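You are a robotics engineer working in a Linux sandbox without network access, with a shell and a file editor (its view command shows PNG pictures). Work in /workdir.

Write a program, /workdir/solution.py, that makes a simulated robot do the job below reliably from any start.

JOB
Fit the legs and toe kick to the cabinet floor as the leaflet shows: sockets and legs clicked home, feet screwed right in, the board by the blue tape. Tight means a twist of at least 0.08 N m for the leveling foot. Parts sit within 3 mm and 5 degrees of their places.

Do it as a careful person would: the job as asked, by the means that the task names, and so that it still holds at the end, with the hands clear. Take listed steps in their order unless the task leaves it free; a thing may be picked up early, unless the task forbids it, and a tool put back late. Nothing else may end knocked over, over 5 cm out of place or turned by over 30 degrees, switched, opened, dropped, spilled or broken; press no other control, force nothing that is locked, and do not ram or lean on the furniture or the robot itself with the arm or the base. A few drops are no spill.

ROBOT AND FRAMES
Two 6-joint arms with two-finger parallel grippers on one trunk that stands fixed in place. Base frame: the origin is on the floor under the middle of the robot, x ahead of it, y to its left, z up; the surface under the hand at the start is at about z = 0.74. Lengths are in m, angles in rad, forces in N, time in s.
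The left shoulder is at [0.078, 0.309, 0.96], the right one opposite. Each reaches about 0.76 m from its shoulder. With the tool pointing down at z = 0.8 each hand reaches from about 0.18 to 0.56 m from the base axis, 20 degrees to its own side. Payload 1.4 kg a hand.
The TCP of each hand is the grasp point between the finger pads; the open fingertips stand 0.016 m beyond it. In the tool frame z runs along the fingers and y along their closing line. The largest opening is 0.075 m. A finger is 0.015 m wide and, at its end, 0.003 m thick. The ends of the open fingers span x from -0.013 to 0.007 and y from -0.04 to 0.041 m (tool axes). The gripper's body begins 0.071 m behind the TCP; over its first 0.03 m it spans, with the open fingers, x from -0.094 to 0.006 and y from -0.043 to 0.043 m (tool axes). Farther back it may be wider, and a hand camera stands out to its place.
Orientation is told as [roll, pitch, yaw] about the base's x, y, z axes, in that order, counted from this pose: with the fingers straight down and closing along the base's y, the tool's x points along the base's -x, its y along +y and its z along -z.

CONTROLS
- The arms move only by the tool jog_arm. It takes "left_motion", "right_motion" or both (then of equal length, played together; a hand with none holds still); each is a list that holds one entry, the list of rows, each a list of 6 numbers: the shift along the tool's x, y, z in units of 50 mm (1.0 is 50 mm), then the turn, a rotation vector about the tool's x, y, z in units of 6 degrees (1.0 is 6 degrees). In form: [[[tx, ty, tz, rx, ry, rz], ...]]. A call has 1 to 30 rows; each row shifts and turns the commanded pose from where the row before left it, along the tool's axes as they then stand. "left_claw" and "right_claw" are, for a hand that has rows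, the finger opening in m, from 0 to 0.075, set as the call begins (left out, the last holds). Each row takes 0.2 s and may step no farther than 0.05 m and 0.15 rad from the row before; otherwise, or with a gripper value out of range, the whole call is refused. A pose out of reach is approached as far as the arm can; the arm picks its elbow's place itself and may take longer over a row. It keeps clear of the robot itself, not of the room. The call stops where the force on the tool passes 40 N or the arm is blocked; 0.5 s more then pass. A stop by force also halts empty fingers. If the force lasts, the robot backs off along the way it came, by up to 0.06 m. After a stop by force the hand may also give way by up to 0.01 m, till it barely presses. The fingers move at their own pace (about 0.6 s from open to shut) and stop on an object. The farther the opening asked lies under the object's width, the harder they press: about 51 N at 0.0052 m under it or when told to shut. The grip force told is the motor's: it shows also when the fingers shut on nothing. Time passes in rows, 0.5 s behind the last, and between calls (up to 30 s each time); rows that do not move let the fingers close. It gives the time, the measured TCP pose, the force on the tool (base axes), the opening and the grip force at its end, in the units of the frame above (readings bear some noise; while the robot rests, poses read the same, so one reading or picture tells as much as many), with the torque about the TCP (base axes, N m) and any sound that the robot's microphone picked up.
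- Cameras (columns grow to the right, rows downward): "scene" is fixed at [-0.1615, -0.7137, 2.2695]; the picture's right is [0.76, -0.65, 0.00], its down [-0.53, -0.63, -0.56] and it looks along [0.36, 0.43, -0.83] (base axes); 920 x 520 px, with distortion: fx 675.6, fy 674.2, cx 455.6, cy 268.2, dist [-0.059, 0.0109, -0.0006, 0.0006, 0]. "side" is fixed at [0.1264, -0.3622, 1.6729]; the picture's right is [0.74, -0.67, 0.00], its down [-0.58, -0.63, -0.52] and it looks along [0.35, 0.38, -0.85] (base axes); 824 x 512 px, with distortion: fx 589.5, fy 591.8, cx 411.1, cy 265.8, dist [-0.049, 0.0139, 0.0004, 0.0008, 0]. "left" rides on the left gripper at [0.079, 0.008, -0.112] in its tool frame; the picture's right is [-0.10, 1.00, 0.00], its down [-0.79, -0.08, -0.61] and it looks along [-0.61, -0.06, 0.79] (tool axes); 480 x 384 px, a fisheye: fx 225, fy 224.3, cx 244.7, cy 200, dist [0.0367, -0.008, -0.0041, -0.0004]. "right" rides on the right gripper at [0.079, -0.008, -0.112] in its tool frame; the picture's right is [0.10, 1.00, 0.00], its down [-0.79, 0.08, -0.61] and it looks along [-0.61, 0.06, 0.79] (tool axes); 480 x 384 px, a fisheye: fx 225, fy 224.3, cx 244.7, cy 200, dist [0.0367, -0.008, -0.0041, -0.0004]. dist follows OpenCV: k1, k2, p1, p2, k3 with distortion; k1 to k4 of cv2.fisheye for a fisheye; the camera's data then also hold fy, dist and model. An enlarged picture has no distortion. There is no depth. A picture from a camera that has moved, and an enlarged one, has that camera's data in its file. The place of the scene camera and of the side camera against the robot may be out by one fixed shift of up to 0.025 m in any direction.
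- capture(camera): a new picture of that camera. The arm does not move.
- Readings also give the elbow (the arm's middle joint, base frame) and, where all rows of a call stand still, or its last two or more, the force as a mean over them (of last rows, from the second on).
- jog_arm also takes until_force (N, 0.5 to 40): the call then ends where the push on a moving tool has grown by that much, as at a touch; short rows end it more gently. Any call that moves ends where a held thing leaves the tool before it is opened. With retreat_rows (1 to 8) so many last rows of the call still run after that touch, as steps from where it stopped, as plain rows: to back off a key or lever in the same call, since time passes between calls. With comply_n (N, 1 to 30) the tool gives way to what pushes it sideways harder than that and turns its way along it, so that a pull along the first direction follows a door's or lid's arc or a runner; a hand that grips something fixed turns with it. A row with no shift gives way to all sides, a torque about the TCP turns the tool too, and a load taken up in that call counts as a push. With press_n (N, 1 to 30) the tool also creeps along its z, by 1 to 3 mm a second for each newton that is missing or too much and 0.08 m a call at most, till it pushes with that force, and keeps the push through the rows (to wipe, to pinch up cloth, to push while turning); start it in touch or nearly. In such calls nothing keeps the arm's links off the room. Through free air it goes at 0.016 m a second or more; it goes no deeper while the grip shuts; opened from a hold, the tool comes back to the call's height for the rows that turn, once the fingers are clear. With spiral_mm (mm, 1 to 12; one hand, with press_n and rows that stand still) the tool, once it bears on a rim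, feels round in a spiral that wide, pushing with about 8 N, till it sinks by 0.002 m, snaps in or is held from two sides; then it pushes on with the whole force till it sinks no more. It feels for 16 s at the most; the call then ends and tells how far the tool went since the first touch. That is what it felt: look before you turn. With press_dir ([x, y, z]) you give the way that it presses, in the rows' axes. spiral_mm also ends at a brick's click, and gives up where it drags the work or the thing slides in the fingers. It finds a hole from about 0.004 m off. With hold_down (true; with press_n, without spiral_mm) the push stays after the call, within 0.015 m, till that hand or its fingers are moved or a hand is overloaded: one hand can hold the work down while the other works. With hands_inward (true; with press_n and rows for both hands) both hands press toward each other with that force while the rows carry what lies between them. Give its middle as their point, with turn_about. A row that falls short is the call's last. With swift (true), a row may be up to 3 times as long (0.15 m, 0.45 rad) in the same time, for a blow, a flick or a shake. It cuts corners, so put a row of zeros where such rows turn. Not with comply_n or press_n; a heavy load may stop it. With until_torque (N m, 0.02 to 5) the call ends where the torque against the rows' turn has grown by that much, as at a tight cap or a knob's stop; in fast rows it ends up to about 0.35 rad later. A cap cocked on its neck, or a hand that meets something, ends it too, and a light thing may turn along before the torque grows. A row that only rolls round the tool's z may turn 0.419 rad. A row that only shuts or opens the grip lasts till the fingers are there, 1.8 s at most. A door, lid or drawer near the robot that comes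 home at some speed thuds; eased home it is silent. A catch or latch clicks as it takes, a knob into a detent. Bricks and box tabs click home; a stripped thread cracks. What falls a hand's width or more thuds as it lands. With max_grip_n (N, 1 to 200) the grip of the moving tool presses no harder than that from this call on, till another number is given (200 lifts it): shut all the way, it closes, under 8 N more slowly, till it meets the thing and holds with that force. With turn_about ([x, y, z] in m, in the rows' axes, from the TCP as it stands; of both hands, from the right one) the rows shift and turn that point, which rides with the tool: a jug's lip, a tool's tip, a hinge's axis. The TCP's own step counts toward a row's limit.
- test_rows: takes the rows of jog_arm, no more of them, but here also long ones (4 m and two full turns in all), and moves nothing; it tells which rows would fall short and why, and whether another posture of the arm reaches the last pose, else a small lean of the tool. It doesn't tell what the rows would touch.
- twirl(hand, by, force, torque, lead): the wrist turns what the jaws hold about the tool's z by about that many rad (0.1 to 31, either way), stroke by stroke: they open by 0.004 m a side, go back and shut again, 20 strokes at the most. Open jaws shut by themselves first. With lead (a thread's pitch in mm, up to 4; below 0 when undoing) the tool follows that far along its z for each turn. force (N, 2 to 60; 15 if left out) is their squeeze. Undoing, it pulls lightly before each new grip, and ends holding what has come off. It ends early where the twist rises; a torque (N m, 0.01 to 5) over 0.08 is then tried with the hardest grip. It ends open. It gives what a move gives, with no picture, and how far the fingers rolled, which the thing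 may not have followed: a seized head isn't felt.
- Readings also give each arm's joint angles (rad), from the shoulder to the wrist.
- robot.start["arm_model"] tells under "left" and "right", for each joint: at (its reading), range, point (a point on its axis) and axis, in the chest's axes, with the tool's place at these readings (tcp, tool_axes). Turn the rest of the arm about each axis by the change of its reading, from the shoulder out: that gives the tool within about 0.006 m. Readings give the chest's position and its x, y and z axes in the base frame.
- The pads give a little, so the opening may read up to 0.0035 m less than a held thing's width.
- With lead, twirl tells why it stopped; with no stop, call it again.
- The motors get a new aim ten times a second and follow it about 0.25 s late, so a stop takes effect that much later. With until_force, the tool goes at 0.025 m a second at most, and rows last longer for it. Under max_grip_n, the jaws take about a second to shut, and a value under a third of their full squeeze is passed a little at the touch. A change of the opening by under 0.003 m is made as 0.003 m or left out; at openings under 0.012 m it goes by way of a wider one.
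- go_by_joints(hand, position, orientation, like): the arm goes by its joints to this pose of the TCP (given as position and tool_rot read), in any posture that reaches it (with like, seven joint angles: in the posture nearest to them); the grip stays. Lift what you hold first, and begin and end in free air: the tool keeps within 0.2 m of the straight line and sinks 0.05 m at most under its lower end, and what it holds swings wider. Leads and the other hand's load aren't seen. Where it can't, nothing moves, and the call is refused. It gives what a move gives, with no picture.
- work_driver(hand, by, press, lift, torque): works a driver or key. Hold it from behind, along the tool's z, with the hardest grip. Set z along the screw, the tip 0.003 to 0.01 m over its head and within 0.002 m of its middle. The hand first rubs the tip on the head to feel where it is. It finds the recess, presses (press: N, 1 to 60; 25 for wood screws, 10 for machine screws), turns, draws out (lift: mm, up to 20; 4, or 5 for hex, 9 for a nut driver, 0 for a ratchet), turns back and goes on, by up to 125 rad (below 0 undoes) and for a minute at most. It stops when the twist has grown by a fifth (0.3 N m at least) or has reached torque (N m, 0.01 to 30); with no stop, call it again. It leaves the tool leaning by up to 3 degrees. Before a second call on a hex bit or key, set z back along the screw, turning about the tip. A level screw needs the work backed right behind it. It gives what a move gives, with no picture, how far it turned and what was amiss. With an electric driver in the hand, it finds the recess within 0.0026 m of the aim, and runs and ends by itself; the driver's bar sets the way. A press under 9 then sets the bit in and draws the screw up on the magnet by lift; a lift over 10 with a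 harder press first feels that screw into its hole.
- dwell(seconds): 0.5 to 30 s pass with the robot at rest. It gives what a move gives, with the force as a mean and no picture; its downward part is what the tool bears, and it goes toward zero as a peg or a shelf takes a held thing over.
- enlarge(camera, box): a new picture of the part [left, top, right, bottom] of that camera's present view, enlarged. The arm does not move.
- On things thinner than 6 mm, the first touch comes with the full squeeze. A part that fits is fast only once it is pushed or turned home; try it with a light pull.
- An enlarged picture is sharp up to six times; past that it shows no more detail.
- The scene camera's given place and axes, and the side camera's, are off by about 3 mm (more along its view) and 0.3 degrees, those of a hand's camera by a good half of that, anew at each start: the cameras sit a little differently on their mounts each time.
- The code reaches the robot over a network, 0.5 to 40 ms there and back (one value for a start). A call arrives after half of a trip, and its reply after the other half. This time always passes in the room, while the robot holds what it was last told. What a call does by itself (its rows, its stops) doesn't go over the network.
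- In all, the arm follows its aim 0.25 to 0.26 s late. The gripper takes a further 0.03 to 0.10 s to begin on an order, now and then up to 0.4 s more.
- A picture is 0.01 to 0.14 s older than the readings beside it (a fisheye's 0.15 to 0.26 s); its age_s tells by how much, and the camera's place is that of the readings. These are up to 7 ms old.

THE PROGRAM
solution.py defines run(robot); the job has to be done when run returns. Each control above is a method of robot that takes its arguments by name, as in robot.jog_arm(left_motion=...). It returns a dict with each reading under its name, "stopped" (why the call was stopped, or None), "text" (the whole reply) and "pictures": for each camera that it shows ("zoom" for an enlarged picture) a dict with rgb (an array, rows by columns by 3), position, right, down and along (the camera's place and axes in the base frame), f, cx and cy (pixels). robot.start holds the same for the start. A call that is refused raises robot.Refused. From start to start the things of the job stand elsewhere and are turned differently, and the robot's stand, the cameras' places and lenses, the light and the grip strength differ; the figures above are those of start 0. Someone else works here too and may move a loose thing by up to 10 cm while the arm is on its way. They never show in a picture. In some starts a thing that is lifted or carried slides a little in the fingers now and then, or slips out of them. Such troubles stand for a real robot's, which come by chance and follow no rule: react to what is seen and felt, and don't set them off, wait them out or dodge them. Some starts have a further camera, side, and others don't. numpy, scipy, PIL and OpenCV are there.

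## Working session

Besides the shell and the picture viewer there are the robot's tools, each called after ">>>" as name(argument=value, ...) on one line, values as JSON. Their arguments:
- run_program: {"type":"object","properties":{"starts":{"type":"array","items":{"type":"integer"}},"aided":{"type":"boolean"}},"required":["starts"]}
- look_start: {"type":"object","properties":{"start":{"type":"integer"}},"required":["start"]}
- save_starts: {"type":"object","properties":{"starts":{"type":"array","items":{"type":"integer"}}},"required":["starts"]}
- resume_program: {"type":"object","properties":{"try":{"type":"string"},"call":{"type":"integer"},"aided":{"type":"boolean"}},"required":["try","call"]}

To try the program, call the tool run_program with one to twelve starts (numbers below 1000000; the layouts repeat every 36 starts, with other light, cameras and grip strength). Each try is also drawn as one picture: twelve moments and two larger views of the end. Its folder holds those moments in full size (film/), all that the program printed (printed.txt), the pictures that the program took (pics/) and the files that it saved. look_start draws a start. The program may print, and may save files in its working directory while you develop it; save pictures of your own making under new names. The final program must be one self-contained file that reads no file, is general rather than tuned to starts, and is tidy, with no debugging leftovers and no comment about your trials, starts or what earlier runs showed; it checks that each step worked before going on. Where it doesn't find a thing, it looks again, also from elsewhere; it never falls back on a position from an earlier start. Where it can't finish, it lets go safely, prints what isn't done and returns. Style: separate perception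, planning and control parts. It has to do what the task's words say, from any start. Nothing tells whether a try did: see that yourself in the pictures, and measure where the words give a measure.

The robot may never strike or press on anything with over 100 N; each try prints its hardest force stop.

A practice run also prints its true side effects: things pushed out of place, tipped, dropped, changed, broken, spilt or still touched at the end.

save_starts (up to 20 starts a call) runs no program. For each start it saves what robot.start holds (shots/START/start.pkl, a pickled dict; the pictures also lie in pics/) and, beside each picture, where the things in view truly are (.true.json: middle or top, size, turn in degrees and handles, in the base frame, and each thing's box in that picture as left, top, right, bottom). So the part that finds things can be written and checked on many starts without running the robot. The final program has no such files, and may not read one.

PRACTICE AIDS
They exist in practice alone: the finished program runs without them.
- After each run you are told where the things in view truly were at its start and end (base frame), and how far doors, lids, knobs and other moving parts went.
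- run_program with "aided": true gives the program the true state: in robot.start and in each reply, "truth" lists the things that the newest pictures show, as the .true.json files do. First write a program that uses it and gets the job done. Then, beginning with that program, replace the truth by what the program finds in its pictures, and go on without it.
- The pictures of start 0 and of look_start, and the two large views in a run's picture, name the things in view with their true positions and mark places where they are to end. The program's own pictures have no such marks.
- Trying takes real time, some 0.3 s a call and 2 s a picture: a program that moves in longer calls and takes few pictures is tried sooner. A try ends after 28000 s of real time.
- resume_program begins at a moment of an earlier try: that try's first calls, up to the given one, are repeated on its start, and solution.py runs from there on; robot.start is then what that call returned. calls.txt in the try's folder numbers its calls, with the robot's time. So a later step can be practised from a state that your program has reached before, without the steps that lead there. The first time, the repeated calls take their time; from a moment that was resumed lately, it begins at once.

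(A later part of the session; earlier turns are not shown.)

```bash
cd /workdir; cat src/f_fit.py
```

```text
DIP = 7 * MM  # fine moves end with this much of a descent
FULL_TURN = 2 * np.pi * THREAD_LENGTH / THREAD_PITCH  # takes a foot to the end of its thread
FREE_RUN, SURELY_TIGHT = FULL_TURN - 45 * DEG, FULL_TURN + 90 * DEG
TIGHT = 0.08  # N m
BOARD_WEIGHT = 3.0
WRIST_STIFFNESS = 180.0  # N/m, against a push from the side on the fingers
RUNNING_PUSH, TIGHTENING_PUSH = 5.0, 13.0  # these raise the friction of the socket, against which a foot is turned


class Fitter:
    """The hands' skills. Each checks its result and raises Setback if that is amiss."""

    def __init__(self, world, planner, scout):
        self.world, self.planner, self.scout = world, planner, scout

    # ---------------------------------------------------------------- taking and leaving

    def over(self, arm, tool, thing):
        """The tool's pose, raised until the fingertips clear the top of the thing."""
        top = apply(thing.pose, thing.shape.corners)[:, 2].max()
        return self.planner.above(arm, tool, max(HOVER, top + 28 * MM - tool[2, 3]))

    def close_in(self, arm, thing, grasp, opening, measure):
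        """Bring the open fingers round a thing, measuring it anew on the way. They stay over whatever their tips touch."""
        planned, raised = thing.middle, 0.0
        self.scout.go(arm, arm.linkage.read_joints(self.over(arm, thing.pose @ grasp, thing)), opening)
        for count in range(7):
            measure(count > 0)
            goal = shift(0, 0, raised) @ thing.pose @ grasp
            if np.linalg.norm(thing.middle - planned) > 25 * MM or arm.linkage.slack(arm.linkage.read_joints(goal)) < -0.05:
                raise Setback(f"the {thing.shape.name} is not where the hand can take it")
            if np.linalg.norm(place_of(goal) - place_of(arm.pose)) < (1.5 + 0.3 * count) * MM:
                break
            stopped = arm.steer(goal, 6 * MM, DIP, until_force=10)
            short = arm.pose[2, 3] - goal[2, 3]
            if stopped or short > 2.5 * MM and arm.read_pose[2, 3] - arm.aim[2, 3] > 4.5 * MM:
                raised += max(short, 0) + 1 * MM
                if raised > 7.5 * MM:
                    raise Setback(f"something is in the fingers' way to the {thing.shape.name}")
        arm.tare()

    def seize(self, move):
        """Close the fingers on a loose thing; returns the opening with which they came."""
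        arm, thing = move.arm, move.thing
        opening = self.planner.roomy_costs(arm, (thing.pose @ move.grasp)[None], move.width, HOVER, [thing])[1][0]
        self.close_in(arm, thing, move.grasp, opening, lambda again: self.scout.sight(arm, thing, again))
        arm.grip()
        self.world.loose.remove(thing)
        arm.load = Load(thing, inverse(arm.pose) @ thing.pose, move.width)
        arm.load.seat[1, 3] -= apply(arm.load.seat, thing.shape.middle)[1]
        return opening

    def take(self, move):
        arm, thing, opening = move.arm, move.thing, self.seize(move)
        if not arm.holds(move.width) or arm.steer(self.planner.above(arm, arm.pose, HOVER), 8 * MM, until_force=14):
            self.world.lose(thing)
            self.let_go(arm, opening)
            raise Setback(f"the {thing.shape.name} did not come up with the hand")
        self.check_hold(arm)
        if not self.scout.sight_load(arm, 0.0):
            raise Setback(f"the {thing.shape.name} in the hand can't be made out")
        aside = np.clip(apply(arm.load.seat, thing.shape.middle)[1], -2 * MM, 2 * MM)
        arm.linkage.errors[12] -= aside / 2
        arm.load.seat[1, 3] -= aside / 2

    @staticmethod
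    def check_hold(arm):
        if not arm.holds(arm.load.width):
            raise Setback(f"the {arm.load.thing.shape.name} slipped out of the hand")

    def let_go(self, arm, opening):
        """Open the fingers and lift them clear of what they held."""
        thing = arm.load.thing
        arm.relax()
        thing.pose, arm.load = arm.pose @ arm.load.seat, None
        arm.play([], claw=opening, rest=4)
        arm.steer(self.over(arm, arm.pose, thing), step=8 * MM)

    def carry(self, arm, goal, rise, pressed=False):
        """Bring the load over its goal; returns the goal as spun for the arm, and the opening to let go with."""
        goal, opening = self.planner.spin_for(arm, goal, rise, pressed)
        self.scout.go(arm, arm.linkage.read_joints(shift(0, 0, rise) @ goal @ inverse(arm.load.seat)))
        self.check_hold(arm)
        return goal, opening

    def set_down(self, arm, goal):
        """Stand or lay the load on the panel."""
        thing = arm.load.thing
        goal, opening = self.carry(arm, goal, 22 * MM)
        seen_level = inverse(self.world.panel.pose)
        goal = self.scout.sight_panel(arm, arm.view()).pose @ seen_level @ goal
        if thing.shape is not BOARD:
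            self.scout.sight_load(arm, 0.2)
        goal = spun_like(goal, thing.pose) if thing.shape.round else goal
        for height in (9 * MM, 5 * MM):
            arm.steer(shift(0, 0, height) @ goal @ inverse(arm.load.seat), 6 * MM, DIP)
        arm.tare()
        arm.steer(shift(0, 0, -2.5 * MM) @ goal @ inverse(arm.load.seat), step=1.5 * MM, until_force=3.5)
        self.let_go(arm, opening)
        self.world.loose.append(thing)
        if thing.shape is not BOARD:
            self.scout.sight(arm, thing)

    def back_off(self, arm):
        """Lift a hand out from among the parts."""
        arm.relax()
        if self.planner.clearance(arm, arm.joints[None], arm.width, load=arm.load)[0] < 15 * MM:
            if not arm.load and 5 * MM < arm.width < 60 * MM:
                arm.play([], claw=arm.width + 12 * MM, rest=4)
            arm.steer(self.planner.above(arm, arm.pose, 45 * MM), step=6 * MM, until_force=20)

    def put_aside(self, arm):
        """Set the load down wherever the hand can."""
        self.set_down(arm, self.planner.resting_place(arm))

    def lower_and_let_go(self, arm):
        """As a last resort, lower the load straight down until it rests on something, and leave it there."""
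        arm.tare()
        bottom = apply(arm.pose @ arm.load.seat, arm.load.thing.shape.corners)[:, 2].min()
        arm.steer(shift(0, 0, TABLE_Z - bottom) @ arm.pose, step=2 * MM, until_force=4)
        self.let_go(arm, opening_for(arm.load.width))

    def drag(self, thing, arm, tool, draw, push, measure):
        """Hook a thing with the shut fingertips and draw it along under a push."""
        hook = inverse(thing.pose) @ tool
        self.scout.go(arm, arm.linkage.read_joints(self.planner.above(arm, tool, 25 * MM)), 0.0)
        for height in (14 * MM, 9 * MM):
            measure()
            arm.steer(self.planner.above(arm, thing.pose @ hook, height), step=6 * MM, until_force=8)
        arm.tare()
        arm.steer(thing.pose @ hook, step=1.5 * MM, until_force=3)
        shares = np.linspace(0, 1, 12)[:, None]
        arm.bear(shift(*(shares * draw).T) @ arm.pose, np.minimum(4 * shares, 1) * push, FINGERTIP, [arm.lag] * len(shares), until_force=22)
        arm.relax()
        arm.steer(self.planner.above(arm, shift(*-6 * MM * unit(draw)) @ arm.pose, 40 * MM), step=6 * MM)

    def rake(self, thing, arm, tool, draw):
        """Draw a part nearer that is too far to grasp."""
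        self.drag(thing, arm, shift(0, 0, -4 * MM) @ tool, draw, 1.5 * unit(draw) - 2 * UP, lambda: self.scout.sight(arm, thing))
        thing.pose = shift(*draw) @ thing.pose
        self.world.lose(thing)

    def pull_panel(self, arm, tool, draw):
        """Draw the panel a little nearer by its far edge."""
        panel = self.world.panel
        self.drag(panel, arm, tool, draw + 7 * MM * unit(draw), 6 * unit(draw) - 2.5 * UP, lambda: self.scout.sight_panel(arm, arm.view()))
        self.world.move_panel(shift(*draw) @ panel.pose)
        self.scout.check_panel()

    # ---------------------------------------------------------------- putting parts in

    def line_up(self, arm, gauge):
        """Steer the load to just over the mouth of its place, as the gauge shows it; returns its home."""
        load, shape = arm.load, arm.load.thing.shape
        for count in range(10):
            self.check_hold(arm)
            home = gauge()
            home = spun_like(home, load.thing.pose) if shape.round else home
            misses = apply(inverse(home) @ load.thing.pose, TIPS.get(shape, np.zeros((1, 3))))
            misses[:, :2] -= TIPS.get(shape, np.zeros((1, 3)))[:, :2]
            gap, aside = misses[:, 2].min() - DEPTH[shape], np.linalg.norm(misses[:, :2], axis=1).max()
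            askew = np.linalg.norm(rotation_vector(load.thing.pose @ inverse(home)))
            near = (0.45 + 0.2 * count + 0.8 * (shape is BOARD)) * MM
            if count and gap < 8 * MM and aside < near and askew < (1.2 + 0.2 * count) * DEG:
                break
            if askew > 5 * DEG and np.isinf(self.planner.pose_costs(arm, (home @ inverse(load.seat))[None], load.width, 0, reserve=0)[0]):
                raise Setback(f"the {shape.name} has shifted in the hand")
            wanted = home @ shift(0, 0, DEPTH[shape] + (4.5 if count else 6.5) * MM)
            if askew < 0.7 * DEG and shape is not BOARD:
                wanted[:3, :3] = load.thing.pose[:3, :3]
            arm.steer(wanted @ inverse(load.seat), 4 * MM, DIP, until_force=9)
        return home

    def slide_in(self, arm, gauge, rest=0.0):
        """Slide the load into the mouth of its place and on toward its rest height.

        Returns the plunge and its depth at which the load is to rest, or None twice if the load does not enter.
        """
        load, shape = arm.load, arm.load.thing.shape
        for _ in range(2):
            home = self.line_up(arm, gauge)
            height = apply(inverse(home) @ load.thing.pose, TIPS.get(shape, np.zeros((1, 3))))[:, 2].mean()
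            plunge, mouth = Plunge(arm, place_of(load.seat) * (shape is not BOARD), -home[:3, 2]), height - DEPTH[shape]
            plunge.go(mouth + 8 * MM)
            if plunge.depth < mouth + 5 * MM:
                plunge.wiggle(5, 2.5 * MM)
                plunge.go(mouth + 9 * MM)
            self.check_hold(arm)
            if plunge.depth > mouth + 5 * MM:
                plunge.go(height - rest + 1 * MM, until_force=7)
                return plunge, height - rest
            plunge.go(mouth - 9 * MM)
        return None, None

    @staticmethod
    def press_home(plunge, force, done):
        """Press until done; in between, let the hand give way to whatever wedges the load."""
        for attempt in range(3):
            if not done():
                if attempt:
                    plunge.arm.relax()
                    plunge.start = shift(*-plunge.depth * plunge.down) @ plunge.arm.pose
                    plunge.wiggle(min(force, 12), 1.5 * MM)
                plunge.press(force + 3 * attempt, done)

    def present(self, arm, hole):
        """Bring the load over its place and see how it now sits in the hand; returns the opening to let go with.

        A leg is measured on the way, over the bare panel, for its end is lost against a dark socket.
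        """
        shape = arm.load.thing.shape
        home, rise = self.world.home(shape, hole), DEPTH[shape] + 18 * MM
        if shape is LEG:
            inward = 70 * MM * unit((place_of(self.world.panel.pose) - place_of(home)) * [1, 1, 0])
            goal = self.planner.spin_for(arm, home, rise, True)[0]
            joints = arm.linkage.read_joints(shift(*inward + rise * UP) @ goal @ inverse(arm.load.seat))
            if arm.linkage.slack(joints) > SLACK / 2:
                self.scout.go(arm, joints)
                self.check_hold(arm)
                self.scout.sight_load(arm, 0.18)
        opening = self.carry(arm, home, rise, shape in CLICKING)[1]
        if shape is not LEG:
            self.scout.sight_load(arm, 0.22)
        return opening

    def insert(self, arm, hole, lean):
        """Slide the load into its place and press it home; what takes it may lean by so many degrees."""
        shape, clicks = arm.load.thing.shape, arm.clicks
        rest = THREAD_LENGTH if shape is FOOT else 0.0
        for _ in range(2):
            opening = self.present(arm, hole)
            plunge, bottom = self.slide_in(arm, lambda: self.scout.gauge(arm, hole, lean), rest)
            if plunge:
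                break
        else:
            raise Setback(f"the {shape.name} would not go into its place")
        if shape in CLICKING:
            self.press_home(plunge, 32, lambda: arm.clicks > clicks)
        else:
            plunge.press(5)
            self.press_home(plunge, 7, lambda: plunge.depth > bottom - 2 * MM)
        unheard = shape in CLICKING and arm.clicks <= clicks
        self.leave(arm, hole, opening, rest, -np.inf if unheard else 3.5 * MM, arm.clicks > clicks)

    def press_again(self, move, hole):
        """Grip a part that stands in its place without having clicked, and press it home."""
        arm, opening = move.arm, self.seize(move)
        self.check_hold(arm)
        clicks = arm.clicks
        self.press_home(Plunge(arm, place_of(arm.load.seat)), 32, lambda: arm.clicks > clicks)
        self.leave(arm, hole, opening, 0.0, (3.5 if arm.clicks > clicks else 1.5) * MM, arm.clicks > clicks)

    def leave(self, arm, hole, opening, rest, tolerance, clicked):
        """Let go of a part in its place, and see that it stands within the tolerance of its rest height."""
        thing, shape, home = arm.load.thing, arm.load.thing.shape, clicked
        self.let_go(arm, opening)
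        thing.pose = self.world.home(shape, hole) @ shift(0, 0, rest)
        self.world.fitted[shape, hole] = thing
        try:
            height = self.scout.height_of_fitted(arm, shape, hole, rise=2.5 if clicked else 5)
            home = clicked if height is None else height < rest + tolerance
        finally:
            if not home:
                self.world.unfit(shape, hole)
        if not home:
            raise Setback(f"the {shape.name} did not go right home")

    # ---------------------------------------------------------------- the board

    def pinch_board(self, move, pinch, force):
        """Close the fingers lightly on the board. From above it shows poorly, so the hand finds its way by the panel."""
        arm, board = move.arm, move.thing
        local = inverse(self.world.panel.pose) @ board.pose

        def measure(again):
            self.scout.match_panel(arm, arm.view())
            board.pose = self.world.panel.pose @ local

        self.close_in(arm, board, pinch, BOARD_OPENING, measure)
        start = arm.pose
        arm.grip(force)
        self.world.loose.remove(board)
        arm.load = Load(board, inverse(move.grasp), move.width)
        return start

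    def take_board(self, move, pinch, force, say=lambda *a: None):
        """Lift the board out of its stand, let it swing into line with the fingers, and only then grip it hard.

        Fingers that pinch it askew would wedge it in the stand, so the hand pushes its top back until it stands free.
        """
        arm, start = move.arm, self.pinch_board(move, pinch, force)
        skew = rotation_vector(pinch @ inverse(move.grasp))[0]
        outward, point = move.thing.pose[:3, 1] * np.sign(skew), apply(inverse(pinch), 76 * MM * UP)
        relief, way = 0.2 * force * min(abs(skew) / (12 * DEG), 1), []
        say('pinched', start, point, relief)
        for rise in np.r_[0, 0, 2:31:3] * MM:
            lean = np.interp(rise, [10 * MM, 22 * MM, 30 * MM], [0, 0.45, 0.8]) * abs(skew)
            way.append(self.planner.above(arm, shift(*-76 * MM * lean * outward) @ start, rise))
            arm.bear(way[-1:], [relief * outward + (BOARD_WEIGHT + 0.3 * relief) * (rise > 0) * UP], point, [arm.lag])
            say('rise %.0f' % (rise / MM), start, point, relief)
            if rise > 20 * MM and arm.width < move.width + 1.5 * MM:
                break
            relief = np.clip(relief + WRIST_STIFFNESS * (apply(way[-1], point) - apply(arm.pose, point)) @ outward, 0, force / 2)
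        for rise in np.array([36, 50, 70, 90]) * MM:
            if rise < 40 * MM or arm.width > move.width + 1 * MM:
                way.append(self.planner.above(arm, shift(*-(76 * MM * abs(skew) + 0.3 * (rise - 36 * MM)) * outward) @ start, rise))
                arm.bear(way[-1:], [BOARD_WEIGHT * UP], point, [arm.lag])
                say('rise %.0f' % (rise / MM), start, point, 0)
        arm.grip()
        say('hard', start, point, 0)
        if arm.width > move.width + 3 * MM:
            any(arm.steer(pose, step=3 * MM, until_force=6) for pose in way[::-2])
            self.let_go(arm, BOARD_OPENING)
            raise Setback("the board did not come out of its stand")
        self.check_hold(arm)
        if abs(move.grasp[0, 3]) > 20 * MM:  # off its middle, the board may have tipped in the fingers
            self.scout.gauge_held_board(arm, self.scout.watch_board(arm), SHIFTED_BOARD)

    def insert_board(self, arm):
        """Slide the board down into both channels; it arrives with its foot swung away from the legs."""
        arrival = self.planner.board_lean(arm) @ shift(0, 9 * MM, 0) @ turn("x", 7 * DEG)
        self.carry(arm, self.world.home(BOARD, None) @ arrival, DEPTH[BOARD] + 25 * MM)
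        self.scout.gauge_held_board(arm, self.scout.watch_board(arm, face=True), SHIFTED_BOARD)
        lean, nudge, watcher = self.planner.board_lean(arm), Nudge(arm), self.scout.watch_board(arm)
        plunge, bottom = self.slide_in(arm, lambda: self.scout.gauge_held_board(arm, watcher) @ lean)
        if not plunge:
            raise Setback("the board would not go into the clips")
        plunge.press(8)
        if plunge.depth < bottom - 4 * MM:
            self.press_home(plunge, 14, lambda: plunge.depth > bottom - 4 * MM)
        arm.relax()
        self.leave_board(nudge, watcher)

    def stand_board(self, nudge, watcher, far=1.6, pull=2.5, last=0.5, tilt=0.0):
        """Centre the board in its channels and stand it on their floors.

        A clip has play on its socket, and tips over under the board unless its ring has been drawn out against the socket.
        """
        arm = nudge.arm
        arm.steer(shift(0, 0, 3 * MM) @ arm.pose, step=2 * MM)
        home = self.scout.gauge_held_board(arm, watcher)
        _, aside, height = apply(inverse(home) @ arm.load.thing.pose, TIPS[BOARD]).T
        if np.abs(aside).max() > 6 * MM or height.max() > 10 * MM:
            raise Setback("the board is not in its channels")
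        outward, home = home[:3, 1], home @ turn("x", -tilt * DEG)
        nudge.to(home @ shift(0, 0, 2.5 * MM))
        for height, down in ((2.5, 0), (1, 0), (-1, 6)):
            nudge.to(home @ shift(0, far * MM, height * MM), pull * outward - down * UP)
        nudge.rest(last * outward - BOARD_WEIGHT * UP)

    def square_clips(self, touches, push=3.0, slide=8, say=lambda *a: None):
        """With a hand at each, stroke both rings down onto their flanges while pushing them out against their sockets."""
        places = {}
        for (arm, hole), touch in touches.items():
            self.scout.go(arm, arm.linkage.read_joints(self.world.home(CLIP, hole) @ shift(0, -15 * MM, 12 * MM) @ touch), 0.0, alone=False)
            for back in (8 * MM, 5 * MM):
                self.scout.sight_panel(arm, arm.view())
                arm.steer(self.world.home(CLIP, hole) @ shift(0, -back, 0) @ touch, 5 * MM, DIP)
            arm.tare()
            places[arm] = self.world.home(CLIP, hole) @ touch
        outward = self.world.panel.pose[:3, 1]
        say('near', places)
        for depths, down in (([0, 0], 0), (np.linspace(0, slide * 0.7, 6), 0.5), (np.linspace(slide * 0.7, slide, 3), 0.5)):
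            for arm, place in places.items():
                arm.bear(shift(0, 0, -np.array(depths) * MM) @ place, [push * (outward - down * UP)] * len(depths), FINGERTIP, [arm.lag] * len(depths))
            say('push', places)
        for arm in places:
            start = arm.pose
            arm.bear([shift(*-back * outward - 1 * MM * UP) @ start for back in np.array([3, 6, 10, 15]) * MM], np.zeros((4, 3)), FINGERTIP, [arm.lag] * 4)
        say('back', places)

    def regrip_board(self, arm, load):
        arm.steer(self.world.home(BOARD, None) @ inverse(load.seat), step=2 * MM)
        arm.grip(18)
        arm.grip()
        arm.load = load
        self.check_hold(arm)

    def leave_board(self, nudge, watcher):
        """Stand the board up and let go of it; grip it again for as long as it then leans."""
        arm, load = nudge.arm, nudge.arm.load
        for count in range(8):
            if count:
                self.regrip_board(arm, load)
            self.stand_board(nudge, watcher)
            arm.play([], claw=LEAVING_OPENING, rest=10)
            arm.load = None
            if self.scout.board_is_home(load.thing, [watcher, arm]):
                break
        self.world.loose.append(load.thing)
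        arm.steer(self.over(arm, arm.pose, load.thing), step=6 * MM)
        if not self.scout.board_is_home(load.thing, [watcher, arm]):
            raise Setback("the board does not stand straight in its clips")
        self.world.fitted[BOARD, None] = self.world.loose.pop()

    # ---------------------------------------------------------------- screwing

    def foot_height(self, arm, hole):
        height = self.scout.height_of_fitted(arm, FOOT, hole)
        if height is None:
            raise Setback("the foot to be screwed in can't be made out")
        return height

    def stroke(self, crank, hole, steps, push):
        def counted():
            for step in steps:
                self.world.turned[hole] += step
                yield step

        crank.stroke(counted(), push)

    def watch_crank(self, crank, hole):
        """Check that the open hand is still round the foot's home, and that the foot sinks as it should."""
        height = self.foot_height(crank.arm, hole)
        if np.linalg.norm(crank.miss(self.world.home(FOOT, hole))[:2]) > 4 * MM:
            raise Setback("the hand has strayed from the foot")
        if abs(height - crank.height) > 3.2 * MM:
            self.world.turned[hole] = np.clip(FULL_TURN * (1 - (height - 1 * MM) / THREAD_LENGTH), 0, FREE_RUN)
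            self.world.tight.discard(hole)
            raise Setback("the foot does not follow its thread")

    def screw(self, hole):
        """Screw a foot in until it is tight."""
        foot, turned = self.world.fitted[FOOT, hole], self.world.turned
        height = THREAD_LENGTH * max(1 - turned[hole] / FULL_TURN, 0)
        foot.pose = self.world.home(FOOT, hole) @ shift(0, 0, THREAD_LENGTH / 2)
        arm, grasp, sweep = self.planner.stroke(foot)
        foot.pose = self.world.home(FOOT, hole) @ shift(0, 0, height)
        self.close_in(arm, foot, grasp, opening_for(FOOT_WIDTH), lambda again: self.foot_height(arm, hole))
        crank = Crank(arm, self.world.home(FOOT, hole), grasp, sweep, height)
        crank.rehearse(lambda: self.scout.sight_panel(arm, arm.view()) and self.world.home(FOOT, hole))
        while turned[hole] < FREE_RUN - 1 * DEG:
            self.stroke(crank, hole, [min(sweep, FREE_RUN - turned[hole])], RUNNING_PUSH)
            self.watch_crank(crank, hole)
        (self.tighten_with_clip if hole in CLIP_HOLES else self.tighten)(crank, hole)
        self.watch_crank(crank, hole)
        self.world.screwed.add(hole)
        arm.steer(self.over(arm, arm.pose, foot), 8 * MM)

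    def tighten(self, crank, hole):
        """Turn a foot on past the end of its thread, where its leg turns along, and press harder until the twist is enough."""
        push = TIGHTENING_PUSH
        while hole not in self.world.tight:
            if push > 2 * TIGHTENING_PUSH:
                raise Setback("the foot does not come tight")
            self.stroke(crank, hole, np.array([0.8, 0.1, 0.1]) * crank.sweep, push)
            if self.world.turned[hole] > SURELY_TIGHT:
                push += 4
                if crank.added_twist > TIGHT:
                    self.world.tight.add(hole)

    def tighten_with_clip(self, crank, hole):
        """Turn a foot on in small steps until it is tight, while the other hand's camera watches the clip on its leg.

        A clip that is taken past its home is taken on round, for turning back would loosen the foot.
        """
        channel, span, world = apply(self.world.home(CLIP, hole), CLIP_CHANNEL.middle), 24 * DEG, self.world
        seen = []  # the clip's turn, and the foot's

        def next_step():
            """How far to turn on; None if the clip is hidden where it matters."""
            yaw = self.scout.clip_turn(watcher, hole)
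            if yaw is None:
                far = hole in world.tight and seen and seen[-1][0] % (2 * np.pi) + seen[-1][1] - world.turned[hole] > 2 * span
                return span if far else None
            seen.append((yaw, world.turned[hole]))
            yaws = np.array(seen)[:, 0]
            followed = wrap(np.median(yaws[:5]) - yaws[-2:])
            if followed.min() > 2.5 * DEG or crank.added_twist > TIGHT * (1.2 if followed[-1] > 1 * DEG else 1.8):
                world.tight.add(hole)
            if hole not in world.tight:
                return (0.2 if followed[-1] > 2.5 * DEG else 1.5 if followed[-1] > 1 * DEG else 3.2) * DEG
            left = yaw % (2 * np.pi)
            return 0.0 if abs(yaw) < 4.5 * DEG else max(left - 14 * DEG, 0.7 * left)

        def steps():
            room = span
            while room > 1 * DEG and (step := next_step()):
                yield min(room, step)
                room -= step

        for first in np.array([0, 0.5, 1, 0.25, 0.75]) * (crank.sweep - span):
            crank.swing(first + span)
            swept = crank.arm.body()
            crank.swing(first)
            watcher = self.scout.post_watcher(crank.arm, channel, 0.38, 50 * DEG, swept)
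            for _ in range(25):
                step = next_step()
                if step == 0:
                    return
                if step is None:
                    break
                self.stroke(crank, hole, steps(), TIGHTENING_PUSH)
        raise Setback("the clip does not come round to its place")
```

```bash
cd /workdir; cat src/d_act.py
```

```text
# ======================================================================================
# Control
# ======================================================================================


class Arm:
    """Moves one arm and reads its senses. aim is the pose that its motors were last told."""

    def __init__(self, robot, side):
        self.robot, self.side, self.linkage = robot, side, Linkage(side)
        self.load, self.clicks, self.pops, self.stalls = None, 0, 0, 0
        self.note(robot.start)
        self.aim, self.lag, self.bend = self.read_pose, np.zeros(6), np.zeros(6)
        picture = robot.capture(camera=side)["pictures"][side]
        self.mount = inverse(self.read_pose) @ picture_pose(picture)
        self.lens = View(picture, self.linkage, self.mount, self.width)

    def call(self, control, **arguments):
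        try:
            return getattr(self.robot, control)(**arguments)
        except self.robot.Refused as refusal:
            raise Setback(f"the robot refused a call ({refusal})") from refusal

    def note(self, reply):
        def reading(name):
            return reply.get(f"{self.side}_{name}")

        self.read_pose = shift(*reading("position"))
        self.read_pose[:3, :3] = Rotation.from_euler("xyz", reading("tool_rot")).as_matrix() @ FINGERS_DOWN[:3, :3]
        self.force, self.torque = np.array(reading("mean force") or reading("force")), np.array(reading("wrist_torque"))
        self.width, self.joints = reading("width"), self.linkage.backward(self.read_pose)
        snaps, pops = (str(reply.get("heard")).count(sound) for sound in ("snap", "pop"))
        self.clicks, self.pops = self.clicks + snaps - pops, self.pops + pops

    @property
    def pose(self):
        return self.linkage.true_pose(self.joints - self.bend)

    def play(self, poses, claw=None, rest=2, **options):
        """Send the motors' aim through these poses, a row each. Returns why it stopped early, if it did."""
        corners = [self.aim, *map(self.linkage.within_reach, poses)]
        poses = [pose for start, end in zip(corners, corners[1:]) for pose in between(start, end, 45 * MM, 0.145)] or [self.aim]
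        poses += poses[-1:] * rest
        if claw is not None:
            options[f"{self.side}_claw"] = float(np.clip(claw, 0, WIDEST))
        for first in range(0, len(poses), 30):
            chunk = np.array(poses[first:first + 30])
            steps = inverse(np.concatenate([self.aim[None], chunk[:-1]])) @ chunk
            rows = np.c_[place_of(steps) / (50 * MM), rotation_vector(steps) / (6 * DEG)].round(6)
            reply = self.call("jog_arm", **{f"{self.side}_motion": [rows.tolist()]}, **options)
            self.note(reply)
            self.aim = self.read_pose if reply["stopped"] else chunk[-1]
            if reply["stopped"]:
                return reply["stopped"]
        return None

    def glide(self, aim, step=12 * MM, **options):
        """Take the motors' aim straight to a new one."""
        return self.play(between(self.aim, aim, step, 5 * step), **options)

    def reading_at(self, pose):
        return self.linkage.forward(self.linkage.read_joints(pose))

    def steer(self, pose, step=12 * MM, dip=0.0, **options):
        """Move by as much as the tool is off the pose, whatever lies between the motors' aim and their reading.

        With a dip the tool comes down from at least that far above, so that the joints' friction has the same sense each time.
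        """
        aim = moved(self.aim, twist_between(self.read_pose, self.reading_at(pose)))
        if not dip:
            return self.glide(aim, step, **options)
        above = shift(0, 0, max(dip, self.aim[2, 3] - aim[2, 3] - 3 * MM)) @ aim
        return self.play(between(self.aim, above, step, 5 * step) + between(above, aim, step, 5 * step), **options)

    def tare(self):
        """Take note of the motors' lag while the tool touches nothing. A great one means that the robot has given up the aim."""
        if np.linalg.norm(place_of(self.aim) - place_of(self.read_pose)) > 10 * MM:
            self.aim = self.read_pose
        self.lag = twist_between(self.read_pose, self.aim)

    def bear(self, poses, pushes, point, lags, **options):
        """Lead the hand through poses while it pushes with a point of its tool frame.

        The aim leads by as much as the joints give; the push is cut down where the wrist has no room for that.
        """
        aims, linkage = [], self.linkage
        for pose, push, lag in zip(poses, pushes, lags):
            joints = linkage.read_joints(pose)
            torques = linkage.torques(joints, push, point)
            torques *= np.clip((linkage.room(joints, torques) / (linkage.MOTOR_GIVE * np.abs(torques) + 1e-9))[3:].min(), 0, 1)
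            self.bend = linkage.LINK_GIVE * torques
            aims.append(moved(linkage.forward(joints + linkage.MOTOR_GIVE * torques + self.bend), lag))
        return self.play(between(self.aim, aims[0], (3 + np.linalg.norm(pushes[0]) / 5) * MM, 4 * DEG) + aims[1:], **options)

    def relax(self):
        """Take the push off whatever the hand bears on."""
        for _ in range(2):
            aim, self.bend = moved(self.linkage.forward(self.joints - self.bend), self.lag), np.zeros(6)
            self.glide(aim, step=8 * MM, rest=0)

    def grip(self, force=200):
        self.play([], claw=0.0, rest=4, max_grip_n=force)

    def holds(self, width):
        return -4.5 * MM < self.width - width < 3 * MM

    def body(self):
        """The arm as things that may stand in the other camera's way."""
        links = link_balls(self.linkage, self.joints)[0]
        return [Thing(HAND, self.pose)] + [Thing(LINK, shift(*centre)) for centre in links]

    def travel(self, way, gaps, claw=None):
        """Follow a row of joint angles, slowly where the gaps are small. Returns whether the tool got to its end."""
        self.tare()
        poses = self.linkage.forward(way)
        twists = twist_between(poses[:-1], poses[1:])
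        lengths = np.maximum(np.linalg.norm(twists[:, :3], axis=1), 0.25 * np.linalg.norm(twists[:, 3:], axis=1))
        rows = np.r_[0, np.cumsum(lengths / np.clip(0.8 * np.minimum(gaps[:-1], gaps[1:]), 8 * MM, 30 * MM))]
        marks = np.linspace(0, rows[-1], 2 + int(rows[-1]))[1:]
        poses = self.linkage.forward(np.stack([np.interp(marks, rows, angles) for angles in way.T], -1))
        stopped = self.play(poses, claw)
        self.stalls = 0 if np.linalg.norm(place_of(poses[-1]) - place_of(self.read_pose)) < 15 * MM else self.stalls + 1
        if stopped:
            raise Setback(f"the {self.side} arm did not get through ({stopped})")
        return not self.stalls

    def unwind(self, joints):
        """Go by the joints to a posture, for an arm that no longer follows its rows."""
        pose, self.stalls = self.linkage.forward(joints), 0
        angles = Rotation.from_matrix((pose @ inverse(FINGERS_DOWN))[:3, :3]).as_euler("xyz")
        self.note(self.call("go_by_joints", hand=self.side, position=place_of(pose).tolist(), orientation=angles.tolist(),
                            like=np.insert(joints, 2, 0).tolist()))
        self.aim = self.read_pose

    def view(self, point=None, radius=0.0):
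        """The whole picture of the hand's camera, or an enlarged one round a point."""
        if point is None:
            return View(self.call("capture", camera=self.side)["pictures"][self.side], self.linkage, self.mount, self.width)
        local = apply(inverse(self.linkage.camera_pose(self.joints, self.mount)), point)
        half = np.clip(radius * self.lens.focal[0] / np.linalg.norm(local), 30, 150)
        middle = np.clip(self.lens.pixels_of(local), half, self.lens.size - half)
        box = [int(round(side)) for side in (*(middle - half), *(middle + half))]
        return View(self.call("enlarge", camera=self.side, box=box)["pictures"]["zoom"], self.linkage, self.mount, self.width)


class Plunge:
    """A hand's straight way down from where it is. It pushes with a point that is given in its tool frame."""

    def __init__(self, arm, point, down=-UP):
        arm.tare()
        self.arm, self.point, self.down, self.start = arm, point, down, arm.pose

    @property
    def depth(self):
        return (apply(self.arm.pose, self.point) - apply(self.start, self.point)) @ self.down

    def go(self, depth, force=0.0, asides=np.zeros((1, 3)), **options):
        """Go to a depth and push on from there; shifts to the side come with the push that it takes to slide."""
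        poses = shift(*(depth * self.down + asides).T) @ self.start
        return self.arm.bear(poses, force * (self.down + asides / (6 * MM)), self.point, [self.arm.lag] * len(poses), **options)

    def press(self, force, done=lambda: False):
        """Raise the push step by step, to that force or until it is done."""
        for push in np.minimum(np.arange(5, force + 10, 5), force):
            if done() or self.go(self.depth, push):
                return

    def wiggle(self, force, radius):
        """Circle under a push, so that a part that bears on a rim or is wedged finds its way in."""
        share = np.linspace(0, 1, 22)[:, None]
        asides = radius * np.sin(np.pi * share) ** 0.7 * np.c_[np.cos(5 * np.pi * share), np.sin(5 * np.pi * share), 0 * share]
        self.go(self.depth, force, asides)
        self.go(self.depth, force)


class Nudge:
    """A hand's small and exact moves with a load, which allow for the sag and the friction of each joint."""

    TRIALS = np.array([0.5, 0.6, 0.8, 1.6, 1.6, 1.6]) * DEG * np.array(list(itertools.product((-1, 1), repeat=6)))

    def __init__(self, arm):
        """Learn both from a move of all joints to and fro in free air, in the senses that swing the load least."""
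        linkage, corners = arm.linkage, apply(arm.load.seat, arm.load.thing.shape.corners)
        middle, lags = linkage.backward(arm.aim), []
        swings = apply(linkage.forward(middle + self.TRIALS), corners) - apply(arm.aim, corners)
        trial = self.TRIALS[np.linalg.norm(swings, axis=2).max(1).argmin()]
        for sense in (1, -1, 0):
            arm.glide(linkage.forward(middle + sense * trial), step=3 * MM, rest=3)
            lags.append(linkage.backward(arm.aim) - arm.joints)
        self.arm, self.sag, self.friction = arm, (lags[0] + lags[1]) / 2, np.abs(lags[0] - lags[1]) / 2

    def to(self, goal, push=np.zeros(3)):
        """Bring the load to a pose, where it is to push so with its origin."""
        arm, linkage = self.arm, self.arm.linkage
        joints = linkage.read_joints(goal @ inverse(arm.load.seat))
        torques = linkage.torques(joints, push, place_of(arm.load.seat))
        arm.bend = linkage.LINK_GIVE * torques
        senses = np.clip((joints + arm.bend - arm.joints) / (0.03 * DEG), -1, 1)
        arm.glide(linkage.forward(joints + self.sag + self.friction * senses + linkage.MOTOR_GIVE * torques + arm.bend), step=3 * MM)

    def rest(self, push=np.zeros(3)):
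        """Leave the hand where it is with just that push, and with no strain that its joints' friction would not hold."""
        arm, linkage = self.arm, self.arm.linkage
        torques, arm.bend = linkage.torques(arm.joints, push, place_of(arm.load.seat)), np.zeros(6)
        arm.glide(linkage.forward(arm.joints + self.sag + linkage.MOTOR_GIVE * torques), step=3 * MM)


class Crank:
    """A hand's clockwise swing round the axis of a foot's home, which is true to its camera's view at a few angles."""

    def __init__(self, arm, home, grasp, sweep, height):
        arm.tare()
        self.arm, self.home, self.grasp, self.sweep = arm, home, grasp, sweep
        self.point = apply(inverse(grasp), FOOT_GRIP * UP)
        self.angle, self.height, self.push, self.twists = 0.0, height, 0.0, [0.05]
        self.marks = np.linspace(0, sweep, 2 + int(sweep / (45 * DEG)))
        self.lags = np.tile(arm.lag, (len(self.marks), 1))

    def tool(self, home, angle, height):
        return home @ shift(0, 0, height) @ turn("z", -angle) @ self.grasp

    def swing(self, angle, height=None, **options):
        """Swing to an angle, and to the grasp on a foot that stands that high over its home."""
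        count, height = 2 + int(abs(angle - self.angle) / (8 * DEG)), self.height if height is None else height
        angles, heights = np.linspace((self.angle, self.height), (angle, height), count).T
        lags = np.stack([np.interp(angles, self.marks, column) for column in self.lags.T], -1)
        self.angle, self.height = angle, height
        if self.arm.bear(self.tool(self.home, angles, heights), [-self.push * UP] * count, self.point, lags, **options):
            raise Setback("the hand was stopped while it turned a foot")

    def miss(self, home):
        """The twist by which the hand is off its place round a home that its camera shows there."""
        return twist_between(self.arm.read_pose, self.arm.reading_at(self.tool(home, self.angle, self.height)))

    def rehearse(self, see_home):
        """Swing with open fingers, and learn at each mark how the aim must differ from the plan."""
        for gain, index in itertools.product((1.0, 0.5), np.roll(range(len(self.marks)), -1)):
            self.swing(self.marks[index])
            self.lags[slice(index, None) if index and gain == 1 else index] += gain * self.miss(see_home())

    def stroke(self, steps, push):
        """Grip the foot, turn it by each of the steps under a push, let go and swing back. Notes the twist after each step."""
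        first = self.angle
        self.arm.grip(12 + 1.5 * push)
        if not self.arm.holds(FOOT_WIDTH):
            raise Setback("the fingers missed the foot")
        self.push = push
        for step in steps:
            self.swing(self.angle + step, max(self.height - step * THREAD_PITCH / (2 * np.pi), 0), rest=0)
            self.twists.append(self.arm.torque[2])
        self.push = 0.0
        self.swing(self.angle - Linkage.MOTOR_GIVE[5] * max(self.twists[-1] - 0.08, 0), rest=0)
        self.swing(self.angle, claw=opening_for(FOOT_WIDTH), rest=2)
        self.swing(first)

    @property
    def added_twist(self):
        """By how much the twist has lately stood over that of the free run."""
        return np.mean(self.twists[-2:]) - np.percentile(self.twists, 30)
```

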